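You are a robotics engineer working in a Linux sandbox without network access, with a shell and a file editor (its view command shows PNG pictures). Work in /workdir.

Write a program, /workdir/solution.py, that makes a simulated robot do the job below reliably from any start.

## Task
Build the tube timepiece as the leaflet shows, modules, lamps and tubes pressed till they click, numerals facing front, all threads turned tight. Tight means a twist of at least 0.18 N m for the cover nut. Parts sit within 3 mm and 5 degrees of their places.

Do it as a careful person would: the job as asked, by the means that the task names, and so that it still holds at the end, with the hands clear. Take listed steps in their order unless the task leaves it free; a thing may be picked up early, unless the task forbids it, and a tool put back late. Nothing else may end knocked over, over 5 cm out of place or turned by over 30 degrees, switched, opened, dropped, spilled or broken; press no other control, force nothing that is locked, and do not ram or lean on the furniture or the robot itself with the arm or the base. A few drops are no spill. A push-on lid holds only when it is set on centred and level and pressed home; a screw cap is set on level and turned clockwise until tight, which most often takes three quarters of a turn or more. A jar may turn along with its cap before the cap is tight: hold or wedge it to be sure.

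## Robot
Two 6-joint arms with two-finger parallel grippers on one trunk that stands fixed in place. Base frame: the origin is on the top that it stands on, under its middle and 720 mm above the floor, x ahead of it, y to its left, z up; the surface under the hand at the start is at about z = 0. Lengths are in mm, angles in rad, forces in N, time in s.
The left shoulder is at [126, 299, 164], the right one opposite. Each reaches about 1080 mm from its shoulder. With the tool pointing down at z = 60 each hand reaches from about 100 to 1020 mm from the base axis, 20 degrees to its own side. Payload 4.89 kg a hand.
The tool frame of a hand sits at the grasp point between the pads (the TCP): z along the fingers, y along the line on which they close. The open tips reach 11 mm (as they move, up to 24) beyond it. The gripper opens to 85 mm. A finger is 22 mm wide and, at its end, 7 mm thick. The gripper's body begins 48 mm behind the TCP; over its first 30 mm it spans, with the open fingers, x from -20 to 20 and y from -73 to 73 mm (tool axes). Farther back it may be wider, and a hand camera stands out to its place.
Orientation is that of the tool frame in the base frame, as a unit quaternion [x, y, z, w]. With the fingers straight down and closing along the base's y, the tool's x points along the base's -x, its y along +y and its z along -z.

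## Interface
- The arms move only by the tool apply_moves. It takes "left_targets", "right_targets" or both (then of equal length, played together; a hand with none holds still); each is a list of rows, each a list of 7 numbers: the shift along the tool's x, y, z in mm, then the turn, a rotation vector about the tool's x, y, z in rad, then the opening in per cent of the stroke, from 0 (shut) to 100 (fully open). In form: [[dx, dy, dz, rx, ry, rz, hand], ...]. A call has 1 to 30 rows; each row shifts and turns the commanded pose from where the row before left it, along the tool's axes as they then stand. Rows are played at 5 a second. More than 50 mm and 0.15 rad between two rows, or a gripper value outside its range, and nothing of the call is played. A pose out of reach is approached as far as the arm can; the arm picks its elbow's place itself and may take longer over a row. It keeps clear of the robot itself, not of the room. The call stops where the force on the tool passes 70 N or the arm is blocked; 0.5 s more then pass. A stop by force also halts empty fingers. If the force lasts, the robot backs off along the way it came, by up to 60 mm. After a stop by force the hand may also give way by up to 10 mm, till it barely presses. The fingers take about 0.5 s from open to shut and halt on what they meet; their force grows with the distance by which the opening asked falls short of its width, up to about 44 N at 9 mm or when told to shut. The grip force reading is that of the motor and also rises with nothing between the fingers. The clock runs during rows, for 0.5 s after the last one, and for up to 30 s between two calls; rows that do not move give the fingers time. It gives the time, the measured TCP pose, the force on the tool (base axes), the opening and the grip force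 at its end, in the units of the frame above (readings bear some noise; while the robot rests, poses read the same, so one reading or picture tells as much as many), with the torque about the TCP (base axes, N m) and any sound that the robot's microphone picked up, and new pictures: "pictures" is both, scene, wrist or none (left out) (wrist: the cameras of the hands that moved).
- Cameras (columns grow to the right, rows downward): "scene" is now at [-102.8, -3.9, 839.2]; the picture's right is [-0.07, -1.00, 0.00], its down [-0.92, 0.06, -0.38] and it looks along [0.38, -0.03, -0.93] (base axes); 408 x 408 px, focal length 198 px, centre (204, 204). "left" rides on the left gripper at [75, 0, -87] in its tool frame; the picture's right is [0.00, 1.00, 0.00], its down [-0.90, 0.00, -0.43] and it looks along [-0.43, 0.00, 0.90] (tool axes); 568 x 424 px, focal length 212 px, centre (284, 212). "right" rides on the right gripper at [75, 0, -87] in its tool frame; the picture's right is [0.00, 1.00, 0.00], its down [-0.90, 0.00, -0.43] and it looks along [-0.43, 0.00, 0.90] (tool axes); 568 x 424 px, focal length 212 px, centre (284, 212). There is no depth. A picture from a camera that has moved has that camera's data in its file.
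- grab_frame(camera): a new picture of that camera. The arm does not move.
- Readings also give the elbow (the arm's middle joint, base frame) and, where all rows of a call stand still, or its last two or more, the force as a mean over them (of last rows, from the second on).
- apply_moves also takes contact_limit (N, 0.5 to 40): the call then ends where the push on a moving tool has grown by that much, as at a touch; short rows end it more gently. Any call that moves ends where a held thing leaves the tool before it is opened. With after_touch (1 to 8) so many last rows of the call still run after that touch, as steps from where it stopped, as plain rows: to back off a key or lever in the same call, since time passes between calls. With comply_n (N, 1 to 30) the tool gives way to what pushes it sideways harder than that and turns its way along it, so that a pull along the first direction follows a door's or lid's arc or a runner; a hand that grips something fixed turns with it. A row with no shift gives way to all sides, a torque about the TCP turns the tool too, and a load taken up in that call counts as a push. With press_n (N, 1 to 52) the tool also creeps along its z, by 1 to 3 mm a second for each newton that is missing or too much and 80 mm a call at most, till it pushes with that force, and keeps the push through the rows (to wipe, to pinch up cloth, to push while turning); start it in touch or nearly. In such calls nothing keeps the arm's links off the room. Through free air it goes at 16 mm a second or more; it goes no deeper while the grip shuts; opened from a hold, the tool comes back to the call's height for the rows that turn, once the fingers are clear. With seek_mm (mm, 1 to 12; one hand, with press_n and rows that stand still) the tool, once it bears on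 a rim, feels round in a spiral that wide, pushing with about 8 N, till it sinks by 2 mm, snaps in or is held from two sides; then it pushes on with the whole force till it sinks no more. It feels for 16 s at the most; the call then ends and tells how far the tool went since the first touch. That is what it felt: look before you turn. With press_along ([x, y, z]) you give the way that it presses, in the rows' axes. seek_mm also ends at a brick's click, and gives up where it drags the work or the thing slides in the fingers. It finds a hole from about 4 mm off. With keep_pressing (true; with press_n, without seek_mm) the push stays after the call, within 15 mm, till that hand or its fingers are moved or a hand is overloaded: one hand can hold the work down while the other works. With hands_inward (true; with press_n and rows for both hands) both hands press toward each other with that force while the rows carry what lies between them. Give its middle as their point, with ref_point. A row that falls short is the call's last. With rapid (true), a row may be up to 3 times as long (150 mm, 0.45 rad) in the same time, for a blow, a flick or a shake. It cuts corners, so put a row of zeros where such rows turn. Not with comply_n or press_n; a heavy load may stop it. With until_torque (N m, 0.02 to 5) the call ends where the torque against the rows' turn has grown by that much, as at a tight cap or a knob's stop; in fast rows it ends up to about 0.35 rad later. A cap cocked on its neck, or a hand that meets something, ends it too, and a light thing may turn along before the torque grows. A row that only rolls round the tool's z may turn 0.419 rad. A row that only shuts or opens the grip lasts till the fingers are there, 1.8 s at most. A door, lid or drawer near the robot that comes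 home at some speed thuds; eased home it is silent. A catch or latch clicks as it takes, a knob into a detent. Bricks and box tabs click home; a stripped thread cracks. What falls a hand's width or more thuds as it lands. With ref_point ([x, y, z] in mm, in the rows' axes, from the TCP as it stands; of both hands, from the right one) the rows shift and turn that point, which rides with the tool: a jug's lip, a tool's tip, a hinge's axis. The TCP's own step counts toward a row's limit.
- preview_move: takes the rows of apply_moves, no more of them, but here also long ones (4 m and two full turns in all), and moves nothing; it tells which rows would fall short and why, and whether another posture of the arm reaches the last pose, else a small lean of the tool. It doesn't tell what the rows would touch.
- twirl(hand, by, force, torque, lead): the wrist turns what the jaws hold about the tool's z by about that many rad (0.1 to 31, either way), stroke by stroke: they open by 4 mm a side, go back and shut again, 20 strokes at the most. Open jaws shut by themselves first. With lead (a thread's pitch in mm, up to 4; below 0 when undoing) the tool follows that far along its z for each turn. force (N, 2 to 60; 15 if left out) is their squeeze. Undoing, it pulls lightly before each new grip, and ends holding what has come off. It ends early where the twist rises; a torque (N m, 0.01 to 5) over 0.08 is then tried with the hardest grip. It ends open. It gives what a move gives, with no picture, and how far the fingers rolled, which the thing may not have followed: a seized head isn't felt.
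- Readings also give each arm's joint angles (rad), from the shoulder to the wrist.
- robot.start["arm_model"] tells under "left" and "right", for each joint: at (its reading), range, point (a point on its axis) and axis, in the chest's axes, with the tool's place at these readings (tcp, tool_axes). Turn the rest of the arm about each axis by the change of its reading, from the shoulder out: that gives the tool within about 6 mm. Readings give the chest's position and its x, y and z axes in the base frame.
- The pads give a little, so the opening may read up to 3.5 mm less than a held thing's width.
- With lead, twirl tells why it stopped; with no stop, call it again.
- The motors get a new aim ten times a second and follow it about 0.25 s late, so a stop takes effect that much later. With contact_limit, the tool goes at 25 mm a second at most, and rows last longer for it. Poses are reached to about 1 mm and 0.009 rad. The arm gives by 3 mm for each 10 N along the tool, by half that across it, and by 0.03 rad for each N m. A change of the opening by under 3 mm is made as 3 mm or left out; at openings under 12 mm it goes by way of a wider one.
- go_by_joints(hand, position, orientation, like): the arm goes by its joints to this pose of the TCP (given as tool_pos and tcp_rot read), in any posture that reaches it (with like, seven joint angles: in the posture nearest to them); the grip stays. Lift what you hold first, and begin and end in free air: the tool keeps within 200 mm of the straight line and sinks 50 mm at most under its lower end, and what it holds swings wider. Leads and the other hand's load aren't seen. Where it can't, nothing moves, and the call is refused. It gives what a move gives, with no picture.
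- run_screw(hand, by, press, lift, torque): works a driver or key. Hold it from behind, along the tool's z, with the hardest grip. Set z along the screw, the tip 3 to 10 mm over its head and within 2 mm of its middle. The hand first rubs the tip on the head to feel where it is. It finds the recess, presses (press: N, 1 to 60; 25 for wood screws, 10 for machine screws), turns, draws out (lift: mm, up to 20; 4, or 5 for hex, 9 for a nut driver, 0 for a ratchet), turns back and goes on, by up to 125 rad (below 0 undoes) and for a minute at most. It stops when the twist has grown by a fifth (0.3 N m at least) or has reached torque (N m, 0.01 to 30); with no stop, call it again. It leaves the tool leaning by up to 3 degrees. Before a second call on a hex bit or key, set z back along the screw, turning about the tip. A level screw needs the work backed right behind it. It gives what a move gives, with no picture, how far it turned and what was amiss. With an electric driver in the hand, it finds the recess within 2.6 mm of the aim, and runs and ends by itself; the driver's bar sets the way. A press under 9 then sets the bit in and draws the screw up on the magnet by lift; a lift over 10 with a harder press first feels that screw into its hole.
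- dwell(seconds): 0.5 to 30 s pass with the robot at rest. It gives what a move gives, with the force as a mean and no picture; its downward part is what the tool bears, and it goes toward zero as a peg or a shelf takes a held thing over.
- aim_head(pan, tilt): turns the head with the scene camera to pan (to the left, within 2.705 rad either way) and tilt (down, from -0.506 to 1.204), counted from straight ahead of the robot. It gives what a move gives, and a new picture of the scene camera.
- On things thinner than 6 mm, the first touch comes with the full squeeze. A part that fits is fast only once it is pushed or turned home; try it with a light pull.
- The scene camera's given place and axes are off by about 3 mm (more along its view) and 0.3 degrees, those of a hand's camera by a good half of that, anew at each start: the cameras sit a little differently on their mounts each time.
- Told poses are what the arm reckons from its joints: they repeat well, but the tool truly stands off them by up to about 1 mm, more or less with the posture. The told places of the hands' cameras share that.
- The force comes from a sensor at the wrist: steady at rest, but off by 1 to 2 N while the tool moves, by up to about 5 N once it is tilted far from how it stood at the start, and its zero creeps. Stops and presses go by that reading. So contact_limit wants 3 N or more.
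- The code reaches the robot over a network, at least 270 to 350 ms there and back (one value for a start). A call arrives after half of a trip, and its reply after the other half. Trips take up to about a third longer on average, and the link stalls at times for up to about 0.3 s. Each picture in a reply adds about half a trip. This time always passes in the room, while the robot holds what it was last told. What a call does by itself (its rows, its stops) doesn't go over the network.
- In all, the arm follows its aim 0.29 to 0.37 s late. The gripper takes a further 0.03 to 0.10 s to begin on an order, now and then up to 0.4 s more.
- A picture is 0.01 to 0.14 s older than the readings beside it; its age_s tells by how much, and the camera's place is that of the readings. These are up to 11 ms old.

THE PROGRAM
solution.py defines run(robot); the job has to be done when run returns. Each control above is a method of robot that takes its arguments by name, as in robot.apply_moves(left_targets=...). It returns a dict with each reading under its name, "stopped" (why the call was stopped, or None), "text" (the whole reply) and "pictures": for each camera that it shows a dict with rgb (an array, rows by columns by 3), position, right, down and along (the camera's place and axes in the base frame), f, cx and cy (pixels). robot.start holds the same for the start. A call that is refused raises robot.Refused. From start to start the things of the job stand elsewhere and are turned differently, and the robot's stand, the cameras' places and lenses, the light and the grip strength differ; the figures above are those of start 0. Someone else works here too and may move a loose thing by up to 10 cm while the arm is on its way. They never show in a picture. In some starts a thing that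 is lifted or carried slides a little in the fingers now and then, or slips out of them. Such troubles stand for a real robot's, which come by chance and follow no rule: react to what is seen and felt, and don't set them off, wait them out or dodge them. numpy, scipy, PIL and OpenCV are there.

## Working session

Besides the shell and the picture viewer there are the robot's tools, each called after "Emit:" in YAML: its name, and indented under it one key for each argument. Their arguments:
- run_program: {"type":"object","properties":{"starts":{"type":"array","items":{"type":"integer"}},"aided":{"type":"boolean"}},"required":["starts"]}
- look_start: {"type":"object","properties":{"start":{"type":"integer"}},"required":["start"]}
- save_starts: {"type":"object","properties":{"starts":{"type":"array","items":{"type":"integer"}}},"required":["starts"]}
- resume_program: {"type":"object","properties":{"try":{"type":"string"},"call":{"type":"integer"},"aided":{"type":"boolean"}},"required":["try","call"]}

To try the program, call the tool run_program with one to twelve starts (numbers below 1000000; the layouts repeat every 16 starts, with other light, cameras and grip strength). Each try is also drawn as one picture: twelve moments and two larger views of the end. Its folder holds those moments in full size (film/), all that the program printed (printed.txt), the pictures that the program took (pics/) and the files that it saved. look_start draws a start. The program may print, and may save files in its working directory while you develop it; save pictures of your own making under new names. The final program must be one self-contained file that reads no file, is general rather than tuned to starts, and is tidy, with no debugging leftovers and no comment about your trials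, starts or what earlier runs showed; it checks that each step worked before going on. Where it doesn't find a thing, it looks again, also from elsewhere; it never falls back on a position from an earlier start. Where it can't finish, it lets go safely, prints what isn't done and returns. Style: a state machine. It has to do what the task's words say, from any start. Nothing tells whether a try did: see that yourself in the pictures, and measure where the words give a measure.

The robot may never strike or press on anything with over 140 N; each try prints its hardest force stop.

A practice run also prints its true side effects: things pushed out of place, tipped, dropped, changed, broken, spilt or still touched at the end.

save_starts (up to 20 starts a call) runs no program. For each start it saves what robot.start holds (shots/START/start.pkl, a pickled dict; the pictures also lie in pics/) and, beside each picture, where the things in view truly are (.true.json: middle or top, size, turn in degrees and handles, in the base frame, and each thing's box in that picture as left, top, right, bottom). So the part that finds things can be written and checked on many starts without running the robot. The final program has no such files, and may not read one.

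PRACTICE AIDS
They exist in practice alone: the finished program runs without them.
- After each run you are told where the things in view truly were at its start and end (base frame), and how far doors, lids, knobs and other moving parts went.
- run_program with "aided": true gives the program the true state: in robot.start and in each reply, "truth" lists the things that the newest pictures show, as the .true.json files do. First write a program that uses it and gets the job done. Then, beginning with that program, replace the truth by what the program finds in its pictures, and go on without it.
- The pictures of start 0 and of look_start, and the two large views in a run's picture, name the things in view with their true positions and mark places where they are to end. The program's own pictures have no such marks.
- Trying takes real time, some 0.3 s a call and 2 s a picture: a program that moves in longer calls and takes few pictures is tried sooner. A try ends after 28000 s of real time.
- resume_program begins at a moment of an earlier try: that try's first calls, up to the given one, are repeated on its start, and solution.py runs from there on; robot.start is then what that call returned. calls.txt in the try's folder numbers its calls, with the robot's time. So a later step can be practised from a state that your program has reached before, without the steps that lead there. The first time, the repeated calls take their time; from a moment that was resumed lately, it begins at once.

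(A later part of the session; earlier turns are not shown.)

```bash
cd /workdir && cat dev/lib.py dev/x_rig.py dev/t5.py dev/d1.py dev/truth.py dev/layouts.py dev/p1.py
```

```text
import glob,pickle,sys,json,os
for f in sorted(glob.glob('/workdir/src/*.py')): exec(compile(open(f).read(),f,'exec'))
np.set_printoptions(precision=2,suppress=True,linewidth=200)
def save(name,im): cv2.imwrite('/workdir/view/'+name+'.png',np.ascontiguousarray(np.clip(im,0,255).astype(np.uint8)[...,::-1]))
MOUNT0=pose((75,0,-87),np.array([[0,-np.cos(.4443),-np.sin(.4443)],[1,0,0],[0,-np.sin(.4443),np.cos(.4443)]]))
def load(p): return pickle.load(open(p,'rb'))
def draw(view,items,k=3,crop=None,g=0.7,rot=True):
    im=(255*(np.clip(view.image,0,255)/255)**g).astype(np.uint8); im=cv2.resize(im,None,fx=k,fy=k,interpolation=cv2.INTER_CUBIC)
    for P,col in items:
        for x,y in ((view.project(P)+.5)*k-.5):
            if 0<=x<im.shape[1]-1 and 0<=y<im.shape[0]-1: im[int(y+.5),int(x+.5)]=col
    if crop is not None:
        x0,y0,x1,y1=[int(c*k) for c in crop]; P=400*k; im=np.pad(im,((P,P),(P,P),(0,0)))[max(y0+P,0):y1+P,max(x0+P,0):x1+P]
    return im[::-1,::-1] if rot else im
def tile(ims,c):
    H=max(i.shape[0] for i in ims); W=max(i.shape[1] for i in ims)
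    ims=[np.pad(i,((0,H-i.shape[0]),(0,W-i.shape[1]),(0,0))) for i in ims]
    while len(ims)%c: ims.append(np.zeros_like(ims[0]))
    return np.vstack([np.hstack(ims[i:i+c]) for i in range(0,len(ims),c)])
def around(view,p,w,h=None):
    c=view.project(np.array(p,float)); h=h or w; x,y=int(c[0]),int(c[1]); return (x-w,y-h,x+w,y+h)

import pickle, json, time
np.set_printoptions(precision=2, suppress=True, linewidth=200)
class Rig:
    def __init__(s, robot, far=438, left=469):
        s.r=robot; s.arms={h:Arm(robot,h) for h in HANDS}; s.bench=Bench(far,left); s.solids=[]; s.active=None
    def planner(s,h): return Planner(h,s.arms[HANDS[h=='right']].joints,s.bench,s.solids)
    def go(s,h,T,load=None,sync=True):
        a=s.arms[h]
        if s.active not in (None,h): s.park(s.active)
        s.active=h; T=on_grid(T)
        rm=s.planner(h).room(T,a.opening,load)
        if rm[0]<0 or rm[1]<1: raise Trouble('goal not free %s %s'%(T[:3,3],np.round(rm)))
        P=s.planner(h).route(a.aim,T,a.opening,load)
        if P is None: raise Trouble('no route %s %s'%(T[:3,3],s.planner(h).room(T,a.opening)))
        a.follow(P)
        if sync: a.settle(T)
        return a
    def park(s,h):
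        a=s.arms[h]; s.active=None
        P=s.planner(h).route(a.aim,forward(h,PARKED)[0],a.opening); a.follow(P)
    def say(s,h,tag):
        a=s.arms[h]; r=a.reply
        extra=[l for l in r['text'].split('\n') if not l.split(':')[0].strip().startswith(('left_','right_','chest','head','time_s','right joints','left joints','stops so'))]
        print(tag,'t',r['time_s'],a.measured[:3,3],'yaw %.1f'%yaw_of(a.measured@DOWN),'f',a.force,'Tz',a.twist,'gap',a.gap,'|',re.sub('the force on the tool changed.*','CONTACT',' '.join(extra))[:220])
    def look(s,h,name):
        rep=s.r.grab_frame(camera=h); a=s.arms[h]
        pickle.dump(dict(pic=rep['pictures'][h],aim=a.aim,told=a.measured,gap=a.gap,hand=h,truth=rep.get('truth')),open(name+'.pkl','wb'))
    def peek(s,h,target,dist,yaw,tilt,name):
        R=turn(Z,yaw)@DOWN@turn(Y,tilt)
        T=shifted(R,np.array(target,float)-R[:3,:3]@(np.array([75,0,-87.])+dist*np.array([-.43,0,.903])))
        try: s.go(h,T); s.look(h,name)
        except Trouble as e: print(name,e)
def start0(robot):
    g=Rig(robot); PL=upright(188,87,0,-124)
    g.solids=[block(0,0,272,90,0,52).moved(PL),block(-25,0,124,76,0,72).moved(upright(331,348,0,-91)),block(75,0,14,66,0,51).moved(upright(331,348,0,-91)),block(0,0,190,88,0,14).moved(upright(331,348,0,-91)),block(280,-250,100,200,0,15),block(0,0,262,50,0,16).moved(upright(374,40,0,-92)),block(0,0,215,36,0,24).moved(upright(405,-260,0,-92))]
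    g.park('right'); g.park('left')
    return g,PL
exec(open('/workdir/dev/lib.py').read())
def vec(F): return np.r_[F[:3,3],np.degrees(Rotation.from_matrix(F[:3,:3]).as_rotvec())]
D=[load('runs/010_start0/cal%02d.pkl'%k) for k in range(17,29)]
def snap(T):
    e=Rotation.from_matrix(T[:3,:3]).as_euler('xyz',degrees=True)
    return pose(np.round(T[:3,3]),Rotation.from_euler('xyz',np.round(e*2)/2,degrees=True).as_matrix())
for mode in ('cam','grid'):
    C=[camera_pose(d['pic']) if mode=='cam' else upright(200,87,(90,140)[i//6],(-124,-79,-34,11,56,101)[i%6])@DOWN@MOUNT0 for i,d in enumerate(D)]
    PL=upright(188,87,0,-124); M=np.eye(4); k=0
    for rs in ((6,4,3),(3,2,1.25)):
        V=[View(d['pic'],c@M,[s.moved(c@inverse(MOUNT0)) for s in hand_solids(85)]) for d,c in zip(D,C)]
        for v in V: v.focal*=1+k
        S=[(v,visible_edges(v,PLINTH,PL),lambda p,v=v: np.diag([1+p[9]/100,1+p[9]/100,1,1])@inverse(v.frame@nudge(p))@PL@upright(p[6],p[7],0,p[8])) for v in V]
        p,sh,db=register(S,(2,2,3,.3,.3,.3,3,3,1,.5),rs); M=M@nudge(p); PL=PL@upright(p[6],p[7],0,p[8]); k+=p[9]/100
    print(mode,vec(M),k*100,vec(PL),sh)
    E=[]
    for v in V:
        F,sh,_=fit([v],PLINTH,PL,(3,3,.01,.01,.01,1)); E.append(vec(F)-vec(PL))
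    print('  scatter',np.std(E,0))
exec(open('/workdir/dev/c2.py').read().split("if __name__=='__main__':\n    S=")[0])
import time
NAMES={PLINTH:'clock plinth',COVER:'clock cover',SUPPLY:'supply module',CONTROLLER:'controller module',TIMEKEEPER:'timekeeper module',NUT:'cover nut',SPACER:'cover spacer',LAMP:'dot lamp',TUBE:'digit tube'}
def err(th,L):
    c=[t for t in L if t['name']==NAMES[th.kind]]; t=min(c,key=lambda t:np.linalg.norm(np.array(t['centre'][:2])-th.middle[:2]))
    return np.linalg.norm(np.array(t['centre'][:2])-th.middle[:2]),th.middle[2]-t['centre'][2],wrap(yaw_of(th.frame)-t['yaw'],th.kind.period) if th.kind.period else 0,lean_of(th.frame)-t['tilt']
def oldviews(s):
    P=pics(s); d=P['S0']; J=lambda d:{h:np.delete(d['rep'][h+'_joint angles'],2) for h in HANDS}
    b=find_mat([View(d['pic'],camera_pose(d['pic']),robot_solids(J(d)))]); V=[]
    for n in ('L0','L1','L2','R0','R1','R2'):
        d=P[n]; C=camera_pose(d['pic']); h={'L':'left','R':'right'}[n[0]]
        v=View(d['pic'],C,robot_solids(J(d),h)+[x.moved(C@inverse(MOUNT0)) for x in hand_solids(85)]); v.balance(b,[]); V.append(v)
    return b,V
if __name__=='__main__':
  for s in map(int,sys.argv[1:]):
    t0=time.time(); b,V=oldviews(s); L=layout(s); known=[]; out=[]
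    for kind in (PLINTH,COVER,TUBE_HOLDER,MODULE_HOLDER):
        S=[Search(v,b,known) for v in V]; th=find_slab(S,kind,b); known.append(th)
        if kind is COVER: known.append(Thing(COVER_REST,shifted(th.frame,-12*Z)))
        if kind in NAMES: out.append('%s %.2f e%.0f y%.0f'%(kind.name,th.merit,err(th,L)[0],err(th,L)[2]))
        elif kind is TUBE_HOLDER: H=holder_from(L); out.append('th %.2f e%.0f y%.0f'%(th.merit,distance(H,th.frame),wrap(yaw_of(H)-yaw_of(th.frame))))
        else: out.append('mh %.2f %s %.0f'%(th.merit,th.frame[:2,3],yaw_of(th.frame)))
    print(s,' | '.join(out),'%.1fs'%(time.time()-t0))
    for kind in (*MODULES,NUT,LAMP,SPACER):
        F=[th for v in V for th in Search(v,b,known).parts(kind)]; F.sort(key=lambda t:-t.merit)
        print('    ',kind.name[:6],' '.join('%.2f%s'%(th.merit,'(F%d,%d)'%tuple(th.middle[:2]) if err(th,L)[0]>10 else '(e%.0f z%.0f y%.0f t%.0f)'%err(th,L) if np.abs(err(th,L)/np.array([4,2,15,10])).max()>1 else '') for th in F)[:230],'%.1fs'%(time.time()-t0))
        K=[]
        for th in F:
            if th.merit>.4 and all(np.linalg.norm(th.middle-k.middle)>20 for k in K): K.append(th)
        known+=K[:2]
exec(open('/workdir/dev/d1.py').read().split("if __name__=='__main__':\n  for")[0])
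KIND={v:k for k,v in NAMES.items()}
BENCH={0:(440,470),1:(438,424),2:(438,676),3:(440,520),4:(438,470),5:(438,470),6:(390,474),7:(438,472),8:(385,424),9:(440,472),10:(390,922),11:(438,470),12:(440,472),13:(440,472),14:(440,472),15:(390,422)}
def true_things(s,L=None):
    L=L or layout(s); out=[]; H=holder_from(L); out.append(Thing(TUBE_HOLDER,H))
    for t in L:
        k=KIND.get(t['name'])
        if not k: continue
        x,y,z=t['centre']
        if k is PLINTH: F=upright(x,y,0,t['yaw'])
        elif t['tilt'] and k is LAMP: F=upright(x,y,0,t['yaw'])@k.lying(90)
        elif t['tilt'] and k is TIMEKEEPER: F=upright(x,y,0,t['yaw'])@k.lying(36)
        elif t['tilt']: F=upright(x,y,z,t['yaw'])@turn(Y,12)@pose(-k.middle)
        else: F=upright(x,y,{COVER:12,TUBE:7,LAMP:7}.get(k,7 if k in MODULES and z>14 else 0),t['yaw'])
        out.append(Thing(k,F))
        if k is COVER: out.append(Thing(COVER_REST,upright(x,y,0,t['yaw'])))
    M=[t for t in out if t.kind in MODULES and abs(t.frame[2,3]-7)<.01]
    m=M[0]; out.append(Thing(MODULE_HOLDER,shifted(m.frame@pose(({SUPPLY:-72,CONTROLLER:5,TIMEKEEPER:82}[m.kind],0,0)),-7*Z)))
    if s==2: out.append(Thing(LAMP,H@pose((75,26,7))))
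    if s==10: out.append(Thing(NUT,upright(330,520,0)))
    return out
import json,glob,numpy as np,cv2
def layout(s):
    d=f'/workdir/runs/00{5 if s<8 else 6}_start{s}/truth.json'
    return json.load(open(d))
COL={'clock plinth':(0,140,0),'cover spacer':(0,160,220),'cover nut':(120,160,160),'digit tube':(90,90,90),'dot lamp':(0,100,255),'supply module':(0,0,220),'controller module':(220,60,0),'timekeeper module':(200,0,160),'clock cover':(0,0,0),'leaflet':(180,180,180)}
if __name__=='__main__':
    ims=[]
    k=0.27
    for s in range(16):
        im=np.full((220,440,3),255,np.uint8)
        P=lambda x,y:(int((950-y)*k),int((660-x)*k))
        for b in ((60,420),(60,-420)):
            cv2.circle(im,P(*b),int(75*k),(200,150,100),-1); cv2.circle(im,P(*b),int(230*k),(200,200,200),1); cv2.circle(im,P(*b),int(915*k),(200,200,255),1)
        cv2.circle(im,P(0,0),int(40*k),(50,50,50),-1)
        for t in layout(s):
            c=np.array(t['centre'][:2]); a=np.radians(t['yaw']); u=np.array([np.cos(a),np.sin(a)]); v=np.array([-u[1],u[0]])
            L,W=t['size'][:2]
            if t['tilt']>60: L,W=t['size'][0],t['size'][2]
            pts=np.array([P(*(c+u*i*L/2+v*j*W/2)) for i,j in((1,1),(1,-1),(-1,-1),(-1,1))])
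            col=COL.get(t['name'],(220,220,150))
            if t['name'] in COL and t['name']!='leaflet': cv2.fillPoly(im,[pts],col)
            else: cv2.polylines(im,[pts],True,col)
            if t['name']=='clock plinth': cv2.line(im,P(*(c-v*35+u*120)),P(*(c-v*35-u*120)),(255,255,255),1)
            if t['tilt']: print(s,t['name'],t['centre'],t['yaw'],t['tilt'])
        n={k_:sum(t['name']==k_ for t in layout(s)) for k_ in COL}
        if [n['cover spacer'],n['cover nut'],n['digit tube'],n['dot lamp']]!=[2,2,6,2]: print(s,n)
        cv2.putText(im,str(s),(5,15),0,0.5,(0,0,0),1); cv2.rectangle(im,(0,0),(439,219),(0,0,0))
        ims.append(im)
    cv2.imwrite('/workdir/view/a.png',np.vstack([np.hstack(ims[i:i+4]) for i in range(0,16,4)]))
    S={}
    for s in range(16):
        for t in layout(s): S[t['name']]=t['size']
    print(S)
exec(open('/workdir/dev/truth.py').read())
def sim(s):
    T=true_things(s); b=Bench(*BENCH[s]); PL=next(t for t in T if t.kind is PLINTH).frame; free=list(range(len(SEATS))); active='right'; out=[]
    while free:
        kind=SEATS[free[0]][0]; idx=[i for i in free if SEATS[i][0] is kind]
        cands=[t for t in T if t.kind is kind and t.merit==0]
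        th=min(cands,key=lambda t:min(np.linalg.norm(t.middle[:2]-(60,y)) for y in (420,-420)))
        t0=time.time(); P={h:Planner(h,PARKED,b,solids_of([t for t in T if t is not th],True)) for h in HANDS}
        seats=[x for i in idx for x in turned_seats(kind,PL@SEATS[i][1])]; tag=''
        g=best_grasp(P,th,seats,PL,active)
        if g is None:
            spot=upright(300,-120 if s!=10 else 0,0); P2={h:Planner(h,PARKED,b,solids_of([t for t in T if t is not th and t.kind not in (NUT,SPACER)],True)) for h in HANDS}
            hs=[(c+picking_cost(P[h],th.frame@inverse(held),p)[0],h,lean_of(th.frame@inverse(held)@DOWN)) for c,p,held in holds(th) for h in HANDS]
            c,h,l=min(hs); tag='STAGE(%s%.0f c%.0f)'%(h[0],l,c); th.frame=upright(340,-150 if s!=10 else 100,th.frame[2,3] if kind is not NUT else 20)
            g=best_grasp(P2,th,seats,PL,active)
        if g is None: out.append(kind.name[:4]+tag+' NONE'); i=idx[0]; th.frame=PL@SEATS[i][1]
        else:
            i=min(idx,key=lambda i:distance(PL@SEATS[i][1],g.seat)); pick=th.frame@inverse(g.held); place=g.seat@inverse(g.held)
            r1=P[g.hand].room(pick,g.opening); r2=P[g.hand].room(place,g.pinch.width+9)
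            x='%s%s:%s'%(kind.name[:4],tag,g.hand[0].upper())
            if g.cost>22+20*(kind is NUT): x+='(%.0f/%.0f c%.0f own%.0f/%.0f%s)'%(lean_of(pick@DOWN),lean_of(place@DOWN),g.cost,r1[0],r2[0],' st%d'%stroke(P[g.hand],place,35) if kind is NUT else '')
            if time.time()-t0>3: x+='[%.0fs]'%(time.time()-t0)
            out.append(x); th.frame=g.seat; active=g.hand
        th.merit=1; free.remove(i)
    print(s,' '.join(out),flush=True)
for s in map(int,sys.argv[1:]): sim(s)
```

```bash
cd /workdir && cat dev/e23.py dev/e22.py dev/e21.py; cat dev/show.py; ls runs | tail -40; ls start0 start0/pics
```

```text
def run(robot):
    g=Rig(robot); h='left'; a=g.arms[h]; a.opening=0; g.active=h
    LM=pose((75,0,-87),np.array([[0,-np.cos(.4443),-np.sin(.4443)],[1,0,0],[0,-np.sin(.4443),np.cos(.4443)]]))@nudge(np.array([-.61,-1.25,1.5,-.11,-.13,0]))
    def tool(p,yaw): return upright(*p,yaw)@DOWN
    a.opening=24; a.aim=on_grid(tool(a.measured[:3,3],yaw_of(a.measured@DOWN))); a.line(shifted(a.aim,10*Z)); a.settle(a.aim)
    PL=[upright(186.8,88.6,0,-123.9)]; g.solids=[block(0,0,272,90,0,95).moved(PL[0]),block(-25,0,124,76,0,72).moved(upright(331,348,0,-91))]
    def view(name):
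        rep=robot.grab_frame(camera=h); pickle.dump(dict(pic=rep['pictures'][h],aim=a.aim,told=a.measured,gap=a.gap,hand=h),open(name+'.pkl','wb'))
        return View(rep['pictures'][h],a.aim@LM,[s.moved(a.aim) for s in hand_solids(a.gap)])
    def plinth(v,oth=[]):
        for r in ((8,6,4),(3,2,1.25)):
            PL[0],sh,_=fit([v],PLINTH,PL[0],(3,3,.2,.05,.05,1),COVER.at(PL[0]@upright(0,ROW,39.6))+oth,r)
        print('plinth',PL[0][:3,3],yaw_of(PL[0]),sh); PL[0]=upright(*PL[0][:2,3],0,yaw_of(PL[0]))
    a.grip(28)
    for u in (13,62):
        T=on_grid(tool(carry(PL[0],(u,ROW,140)),-124)); g.go(h,T); plinth(view('p%d'%u))
        T=on_grid(tool(carry(PL[0],(u,ROW,140)),-124)); a.line(T); a.settle(T); a.line(shifted(T,-49*Z),15); a.grip(0); g.say(h,'grip')
        B=a.aim
        for sign in (1,-1):
            for i in range(1,10):
                a.play([B@turn(Z,sign*2*i)]*3); print(' ',sign*2*i,'%.1f'%(yaw_of(a.measured@DOWN)+124),a.twist,a.force)
                if abs(a.twist)>0.12: break
            a.line(B)
        ends=[]
        for sign in (1,-1,1,-1):
            st=a.play(straight(a.aim,B@turn(Z,sign*22),5,1.0),until_torque=0.06); ends.append(yaw_of(a.measured@DOWN)); print('until',sign,'%.1f'%(ends[-1]+124),a.twist,st)
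        T2=on_grid(tool(B[:3,3],np.mean(ends))); a.line(T2); a.settle(T2); g.say(h,'mid')
        if u==13: a.press(24); g.say(h,'press')
        a.grip(26); a.line(T)
    for u in (-40,60): g.peek(h,carry(PL[0],(u,ROW,60)),150,-124+90,-30,'front%d'%u)
def run(robot):
    g=Rig(robot); h='left'; a=g.arms[h]; a.opening=0; g.active=h
    LM=pose((75,0,-87),np.array([[0,-np.cos(.4443),-np.sin(.4443)],[1,0,0],[0,-np.sin(.4443),np.cos(.4443)]]))@nudge(np.array([-.61,-1.25,1.5,-.11,-.13,0]))
    def tool(p,yaw): return upright(*p,yaw)@DOWN
    a.opening=24; a.aim=on_grid(tool(a.measured[:3,3],yaw_of(a.measured@DOWN))); a.line(shifted(a.aim,10*Z)); a.settle(a.aim)
    PL=[upright(186.8,88.6,0,-123.9)]; g.solids=[block(0,0,272,90,0,95).moved(PL[0]),block(-25,0,124,76,0,72).moved(upright(331,348,0,-91))]
    def view(name):
        rep=robot.grab_frame(camera=h); pickle.dump(dict(pic=rep['pictures'][h],aim=a.aim,told=a.measured,gap=a.gap,hand=h),open(name+'.pkl','wb'))
        return View(rep['pictures'][h],a.aim@LM,[s.moved(a.aim) for s in hand_solids(a.gap)])
    def plinth(v,oth=[]):
        for r in ((8,6,4),(3,2,1.25)):
            PL[0],sh,_=fit([v],PLINTH,PL[0],(3,3,.2,.05,.05,1),COVER.at(PL[0]@upright(0,ROW,39.6))+oth,r)
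        print('plinth',PL[0][:3,3],yaw_of(PL[0]),sh); PL[0]=upright(*PL[0][:2,3],0,yaw_of(PL[0]))
    g.go(h,tool(carry(PL[0],(0,ROW,170)),56)); plinth(view('pl'))
    jobs=[(TUBE,(305.7,373.2),-111,61,30,62,1),(TUBE,(307,423.2),-91,61,30,88,2)]
    for k,(kind,xy,yaw,dz,op,u,test) in enumerate(jobs):
        a.grip(op); T=on_grid(tool((*xy,170),yaw)); g.go(h,T); a.line(shifted(T,(7+dz-170)*Z),20); a.grip(0); g.say(h,'pick'); a.line(shifted(T,(27+dz-170)*Z),5); a.line(T)
        pz=29.5+dz; py=yaw_of(PL[0])
        T=on_grid(tool(carry(PL[0],(u,ROW,pz+20)),py)); g.go(h,shifted(T,65*Z)); a.line(T); a.settle(T); v=view('over%d'%k)
        F0=T@DOWN@pose((0,0,-dz)); F,sh,db=fit([v],kind,F0,(2,.3,.5,.01,1,0)); print('part',(inverse(F0)@F)[:3,3],lean_of(F),sh)
        plinth(v,kind.at(F)); held=inverse(T)@F
        def trial(du,dv,dyaw=0):
            T2=tool((0,0,0),yaw_of(PL[0])+dyaw); T2=on_grid(shifted(T2,carry(PL[0],(u+du,ROW+dv,29.5+12))-(T2@held)[:3,3]))
            a.line(T2,10); a.settle(T2); t=a.feel(shifted(T2,-14*Z),step=1)
            print('  off',(inverse(PL[0])@T2@held)[:2,3]-(u,ROW),'dyaw',dyaw,'foot z %.1f'%(a.measured@held)[2,3],a.force,t)
            return T2
        if test==1:
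            for dy in (0,8,-8,14,-14,0,20,-20,0,30,-30,0): T2=trial(0,0,dy); a.line(T2,10)
            view('after%d'%k); T2=trial(0,0,9)
        if test==2:
            T2=trial(0,0,-35)
            for i in range(9):
                a.play([a.aim@turn(Z,-2.5*j) for j in (1,2)],press_n=4,keep_pressing=True); print('   yaw',yaw_of(a.aim@DOWN)-yaw_of(PL[0]),'foot %.1f'%(a.measured@held)[2,3],a.force,a.twist)
                if (a.measured@held)[2,3]<33: break
            a.press(5,rows=8)
        a.heard=''
        for n in (8,14,20,26,32,40,48):
            a.press(n); print('  press',n,'foot z %.1f'%(a.measured@held)[2,3],a.force,a.heard)
            if a.heard: break
        view('in%d'%k); a.grip(op-6); a.line(shifted(T,60*Z)); view('done%d'%k)
def run(robot):
    g=Rig(robot); h='left'; a=g.arms[h]; a.opening=0; g.active=h
    LM=pose((75,0,-87),np.array([[0,-np.cos(.4443),-np.sin(.4443)],[1,0,0],[0,-np.sin(.4443),np.cos(.4443)]]))@nudge(np.array([-.61,-1.25,1.5,-.11,-.13,0]))
    def tool(p,yaw): return upright(*p,yaw)@DOWN
    a.aim=on_grid(tool(a.measured[:3,3],60)); g.say(h,'start')
    a.press(4); g.say(h,'press')
    hit=0
    for i in range(26):
        a.play([a.aim@turn(Z,5 if hit else 10)],press_n=4,keep_pressing=True); g.say(h,'t%d'%i)
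        if abs(a.twist)>0.08: hit=1
        if abs(a.twist)>0.7 or a.heard or yaw_of(a.aim@DOWN)<-75:
            if abs(a.twist)>0.7 or a.heard: break
            a.grip(34); a.line(tool(a.measured[:3,3].round(),60)); a.settle(a.aim); a.grip(0)
    a.grip(36); a.aim=a.measured; T=on_grid(tool((*a.measured[:2,3],150),yaw_of(a.measured@DOWN))); a.line(T); a.settle(T)
    PL=[upright(187.9,89.2,0,-123.45)]; g.solids=[block(0,0,272,90,0,60).moved(PL[0]),block(-25,0,124,76,0,72).moved(upright(331,348,0,-91))]
    def view(name):
        rep=robot.grab_frame(camera=h); pickle.dump(dict(pic=rep['pictures'][h],aim=a.aim,told=a.measured,gap=a.gap,hand=h),open(name+'.pkl','wb'))
        return View(rep['pictures'][h],a.aim@LM,[s.moved(a.aim) for s in hand_solids(a.gap)])
    def plinth(v,oth=[]):
        for r in ((8,6,4),(3,2,1.25)):
            PL[0],sh,_=fit([v],PLINTH,PL[0],(3,3,.2,.05,.05,1),COVER.at(PL[0]@upright(0,ROW,39.6))+oth,r)
        print('plinth',PL[0][:3,3],yaw_of(PL[0]),sh); PL[0]=upright(*PL[0][:2,3],0,yaw_of(PL[0]))
    g.go(h,tool(carry(PL[0],(0,ROW,130)),56)); plinth(view('pl'))
    jobs=[(LAMP,(303.35,273.2),-91,41,26,-37.5,1),(LAMP,(355.3,272),-91,41,26,37.5,0),(TUBE,(356.5,322),-76,61,30,-13,1),(TUBE,(304.6,323.3),-131,61,30,13,2),(TUBE,(357.7,371.9),-81,61,30,-62,3)]
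    for k,(kind,xy,yaw,dz,op,u,test) in enumerate(jobs):
        a.grip(op); T=on_grid(tool((*xy,150),yaw)); g.go(h,T); a.line(shifted(T,(7+dz-150)*Z),20); a.grip(0); g.say(h,'pick'); a.line(shifted(T,(27+dz-150)*Z),5); a.line(T)
        pz=29.5+dz; py=yaw_of(PL[0])
        T=on_grid(tool(carry(PL[0],(u,ROW,pz+20)),py)); g.go(h,shifted(T,50*Z)); a.line(T); a.settle(T); v=view('over%d'%k)
        F0=T@DOWN@pose((0,0,-dz)); F,sh,db=fit([v],kind,F0,(2,.3,.5,.01,1,0)); print('part',(inverse(F0)@F)[:3,3],lean_of(F),sh)
        plinth(v,kind.at(F)); held=inverse(T)@F
        def trial(du,dv,dyaw=0):
            T2=tool((0,0,0),yaw_of(PL[0])+dyaw); T2=on_grid(shifted(T2,carry(PL[0],(u+du,ROW+dv,29.5+12))-(T2@held)[:3,3]))
            a.line(T2,10); a.settle(T2); t=a.feel(shifted(T2,-14*Z),step=1)
            print('  off',(inverse(PL[0])@T2@held)[:2,3]-(u,ROW),'dyaw',dyaw,'foot z %.1f'%(a.measured@held)[2,3],a.force,t)
            return T2
        if test==1:
            for du,dv in ((2,0),(-2,0),(1,0),(-1,0),(0,2),(0,-2),(0,1),(0,-1)): T2=trial(du,dv); a.line(T2,10)
        if test==2:
            for dy in (30,-20,15,-10,7,-5):
                T2=trial(0,0,dy); a.press(8); print('     pressed %.1f'%(a.measured@held)[2,3],a.force,a.twist,a.heard); a.line(T2,10)
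        T2=trial(0,0); a.heard=''
        for n in (8,14,20,26,32,40,48):
            a.press(n); print('  press',n,'foot z %.1f'%(a.measured@held)[2,3],a.force,a.heard)
            if a.heard: break
        view('in%d'%k); a.grip(op-6); a.line(shifted(T,60*Z)); view('done%d'%k)
import sys,pickle,numpy as np,cv2
from PIL import Image
def load(p):
    if p.endswith('.pkl'):
        return pickle.load(open(p,'rb'))['pic']['rgb']
    return np.array(Image.open(p).convert('RGB'))
if __name__=='__main__':
    import argparse
    a=argparse.ArgumentParser(); a.add_argument('out'); a.add_argument('files',nargs='+'); a.add_argument('-s',type=float,default=1); a.add_argument('-c',type=int,default=2); a.add_argument('-r',action='store_true'); a.add_argument('--crop',default=None); a.add_argument('-g',type=float,default=1)
    a=a.parse_args()
    ims=[]
    for f in a.files:
        im=load(f)
        if a.crop:
            x0,y0,x1,y1=map(int,a.crop.split(',')); im=im[y0:y1,x0:x1]
        if a.r: im=im[::-1,::-1]
        if a.g!=1: im=(255*(im/255.)**a.g).astype(np.uint8)
        im=cv2.resize(np.ascontiguousarray(im),None,fx=a.s,fy=a.s,interpolation=cv2.INTER_CUBIC)
        cv2.putText(im,f.split('/')[-1][:-4],(3,12),0,0.4,(255,255,0),1)
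        ims.append(im)
    H=max(i.shape[0] for i in ims); W=max(i.shape[1] for i in ims)
    ims=[np.pad(i,((0,H-i.shape[0]),(0,W-i.shape[1]),(0,0))) for i in ims]
    c=min(a.c,len(ims))
    while len(ims)%c: ims.append(np.zeros_like(ims[0]))
    Image.fromarray(np.vstack([np.hstack(ims[i:i+c]) for i in range(0,len(ims),c)])).save('/workdir/view/'+a.out+'.png')
005_start1
005_start2
005_start3
005_start4
005_start5
005_start6
005_start7
006_start10
006_start11
006_start12
006_start13
006_start14
006_start15
006_start8
006_start9
007_start0
008_start0
009_start9
010_start0
011_start0
012_start8
013_start0
014_start0
015_start0
016_start0
017_start0
018_start0
019_start0
020_start0
021_start0
022_start0
023_start0
024_start0
025_start0
026_start0
027_start0
028_start0
029_start0
030_start0
031_start0
start0:
pics

start0/pics:
000_left.json
000_left.png
000_right.json
000_right.png
000_scene.json
000_scene.png
```

Emit:
look_start:
  start: 8

```text
time_s: 0.0
left_tool_pos: [467.0, 492.3, 294.7]
left_tcp_rot: [0.0, 1.0, 0.0, 0.0]
left_ft_force: [-0.1, -0.2, -0.1]
left_torque: [0.04, -0.02, 0.0]
left_finger_gap: 85.3
left_gripper_force: 0.0
left_joint angles: [-0.504, -0.234, 0.0, 1.909, 1.674, 1.571, -0.504]
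left_elbow: [-23.1, 366.1, 577.1]
right_tool_pos: [450.4, -470.0, 321.8]
right_tcp_rot: [0.001, 1.0, 0.0, 0.0]
right_ft_force: [-0.2, 0.0, -0.1]
right_torque: [0.01, -0.03, 0.0]
right_finger_gap: 85.3
right_gripper_force: 0.0
right_joint angles: [-0.475, -0.291, 0.0, 1.881, 1.59, 1.571, -0.473]
right_elbow: [-45.1, -358.1, 571.0]
chest position: [-0.2, -0.1, 164.0]
chest axes: [[1.0, 0.0004, 0.0], [-0.0004, 1.0, 0.0], [0.0, 0.0, 1.0]]
head pan, tilt: [-0.113, 1.037]
pictures: runs/032_start8/pics/000_scene.png, runs/032_start8/pics/000_right.png, runs/032_start8/pics/000_left.png
```

View /workdir/runs/032_start8/pics/000_scene.png

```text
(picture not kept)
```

```bash
cd /workdir && python dev/layouts.py | tail -12; ls runs/005_start0; cat dev/c1.py dev/c2.py | head -80
```

```text
2 {'clock plinth': 1, 'cover spacer': 2, 'cover nut': 2, 'digit tube': 6, 'dot lamp': 1, 'supply module': 1, 'controller module': 1, 'timekeeper module': 1, 'clock cover': 1, 'leaflet': 0}
4 dot lamp [308.0, 186.0, 6.0] -100.0 90
8 supply module [355.0, -483.0, 13.0] -69.0 12
8 timekeeper module [320.0, -234.0, 8.0] -134.0 35
10 {'clock plinth': 1, 'cover spacer': 2, 'cover nut': 1, 'digit tube': 6, 'dot lamp': 2, 'supply module': 1, 'controller module': 1, 'timekeeper module': 1, 'clock cover': 1, 'leaflet': 3}
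11 dot lamp [326.0, 161.0, 6.0] -133.0 90
{'clock plinth': [272.0, 90.0, 52.0], 'cover spacer': [13.0, 13.0, 12.0], 'clock cover': [262.0, 38.0, 4.0], 'controller module': [44.0, 24.0, 17.0], 'timekeeper module': [36.0, 24.0, 17.0], 'cover nut': [26.0, 26.0, 15.0], 'digit tube': [19.0, 19.0, 64.0], 'dot lamp': [12.0, 12.0, 43.0], 'leaflet': [420.0, 193.0, 265.0], 'cover rest': [184.0, 50.0, 12.0], 'supply module': [50.0, 24.0, 19.0], 'yellow scrap tray': [190.0, 100.0, 25.0], 'hood nut': [26.0, 26.0, 15.0], 'inlet hood': [151.0, 56.0, 34.0], 'fleece cassette': [151.0, 56.0, 20.0], 'new cassette': [151.0, 56.0, 20.0], 'gear axle': [6.0, 6.0, 64.0], 'axle holder': [190.0, 40.0, 24.0], 'module holder': [215.0, 36.0, 14.0], 'long spacer': [13.0, 13.0, 27.0], 'pillar': [13.0, 13.0, 48.0], 'clogged cassette': [151.0, 56.0, 20.0], 'carbon cassette': [151.0, 56.0, 20.0], 'tube holder': [190.0, 88.0, 14.0]}
L0.pkl
L1.pkl
L2.pkl
R0.pkl
R1.pkl
R2.pkl
S0.pkl
calls.txt
film
film.png
pics
printed.txt
solution.py
truth.json
exec(open('/workdir/dev/lib.py').read())
sys.path.insert(0,'dev'); from layouts import layout
def pics(s):
    d=f'/workdir/runs/00{5 if s<8 else 6}_start{s}/'
    return {n:load(d+n+'.pkl') for n in ('L0','L1','L2','R0','R1','R2','S0')}
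if __name__=='__main__':
    P=pics(0); print({k:v for k,v in P['R2']['pic'].items() if k!='rgb'})
    for s in range(16):
        P=pics(s); out=[]
        for n in ('L1','L2','R1','R2','S0'):
            v=View(P[n]['pic'],camera_pose(P[n]['pic']))
            G=lattice(np.arange(240,400,8),np.arange(40,400,8),[0]); G=G[v.inside(v.project(G))]
            c=v.colours(G); c=c[c[:,2]>c[:,0]*1.12]
            B=lattice(np.arange(120,200,8),np.arange(-200,300,8),[0]); B=B[v.inside(v.project(B))]; b=v.colours(B); b=b[b.sum(1)>np.median(b.sum(1))]
            out.append('%s %s %s'%(n,np.median(c,0).astype(int) if len(c) else '',np.median(b,0).astype(int)))
        print(s,' '.join(out))
exec(open('/workdir/dev/c1.py').read().split("if __name__")[0])
def feats(rgb):
    l=np.log(rgb+6.0); return np.stack([l[...,0]-l[...,1],l[...,2]-l[...,1],l.mean(-1)],-1)
def holder_from(L):
    T=np.array([t['centre'][:2] for t in L if t['name']=='digit tube']); c=T.mean(0); u=np.linalg.svd(T-c)[2][0]
    if u[1]>0: u=-u
    return upright(*(c+25*u),0,np.degrees(np.arctan2(u[1],u[0])))
def mat_left(s):
    P=pics(s); E=[]
    for n in ('R1','R2'):
        v=View(P[n]['pic'],camera_pose(P[n]['pic']))
        G=lattice(np.arange(225,400,4),np.arange(-600,200,2),[0]); f=feats(v.colours(G)); m=((f[:,1]-f[:,0])>0.12)&v.inside(v.project(G))
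        m=m.reshape(44,-1).mean(0); E.append(-600+2*np.argmax(np.convolve(m,np.r_[np.ones(12),-np.ones(12)],'same')))
    return min(E)+900
if __name__=='__main__':
    S={}
    for s in range(16):
        L=layout(s); P=pics(s); left=mat_left(s); print(s,left,end='; ')
        for n in ('L1','L2','R0','R1','R2'):
            v=View(P[n]['pic'],camera_pose(P[n]['pic'])); T=v.frame@inverse(MOUNT0); v.blockers=[x.moved(T) for x in hand_solids(85)]
            G=lattice(np.arange(235,400,10),np.arange(left-885,left-10,10),[0]); G=G[v.inside(v.project(G))]; f=feats(v.colours(G))
            f=f[(f[:,1]-f[:,0]>0.1)&(f[:,1]-f[:,0]<0.4)]
            if len(f)<150: continue
            ref=np.median(f,0)-(-.12,.12,-.3)
            def add(c,pts):
                pts=np.array(pts,float).reshape(-1,3); pts=pts[v.inside(v.project(pts))&(np.linalg.norm(pts[:,:2]-v.eye[:2],axis=1)<330)]
                if len(pts): S.setdefault(c,[]).append(feats(v.colours(pts))-ref)
            S.setdefault('mat',[]).append(f[::10]-ref)
            add('bench',lattice((190,205),np.arange(-250,-150,20),[0]))
            H=holder_from(L); add('holder',carry(H,lattice((-90,-50,0,50,88),(-38,0,38),[14])))
            for t in L:
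                x,y,z=t['centre']; F=upright(x,y,0,t['yaw']); nm=t['name']
                ring=lambda r,z: carry(F,circle(0,0,z,r,'any')[::3,:3])
                if t['tilt']: continue
                if nm=='clock plinth':
                    add('green',carry(F,lattice((-110,-40,35,110),(0,25),[27.6]))); add('white',carry(F,[(u+d,ROW,36.6) for u in TUBE_PLACES for d in (-7.5,7.5)]))
                    for u,c,pad,so in MODULE_PLACES: add(c,carry(F,[(u+pad/2-3,BACK+d,27.6) for d in (-10,10)])); add('black',carry(F,[(u,BACK,35.6)]))
                    add('wood',carry(F,[(u,np.sign((inverse(F)@v.frame)[1,3])*45,14) for u in (-100,0,100)] if abs((inverse(F)@v.frame)[1,3])>150 else np.zeros((0,3))))
                if nm=='cover nut': add('cream',ring(8,14.6))
                if nm=='cover spacer': add('brass',ring(4.6,10))
                if nm=='digit tube': add('cap',[(x,y,55)]); add('mesh',[(x,y,30)])
                if nm=='dot lamp': add('orange',[(x,y,44)]); add('lampwhite',[(x,y,22)])
                if nm=='clock cover': add('cover',carry(F,lattice((-110,-75,-50,0,50,75,110),(-15,15),[16]))); add('rest',carry(F,[(-86,0,12),(86,0,12)]))
                if nm.endswith('module'):
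                    b=8.6+(7 if z>14 else 0); c={'s':'red','c':'blue','t':'purple'}[nm[0]]; add('m'+c,carry(F,[(-t['size'][0]/2+4,6,b),(-t['size'][0]/2+5,3,b)])); add('m'+c+'top',carry(F,[({'s':12,'c':8,'t':5}[nm[0]],0,b+8)]))
                    if z>14 and nm[0]=='c': add('mholder',carry(F,[(38,0,14),(-38,0,14),(38,8,14)]))
    im=np.full((800,1600,3),255,np.uint8); rng=np.random.default_rng(1)
    for c,f in S.items():
        f=np.vstack(f); q=np.percentile(f,[10,50,90],axis=0); print('%-10s'%c,len(f),q[1],'lo',q[0],'hi',q[2])
        col=rng.integers(0,220,3).tolist()
        for a,b,l in f[rng.permutation(len(f))[:300]]:
            cv2.circle(im,(int(350+a*330),int(400-b*330)),1,col,-1); cv2.circle(im,(int(1200+(b-a)*250),int(200-l*250)),1,col,-1)
        a,b,l=q[1]; cv2.putText(im,c,(int(350+a*330),int(400-b*330)),0,.5,(0,0,0),1); cv2.putText(im,c,(int(1200+(b-a)*250),int(200-l*250)),0,.5,(0,0,0),1)
    cv2.imwrite('view/a.png',im)
```

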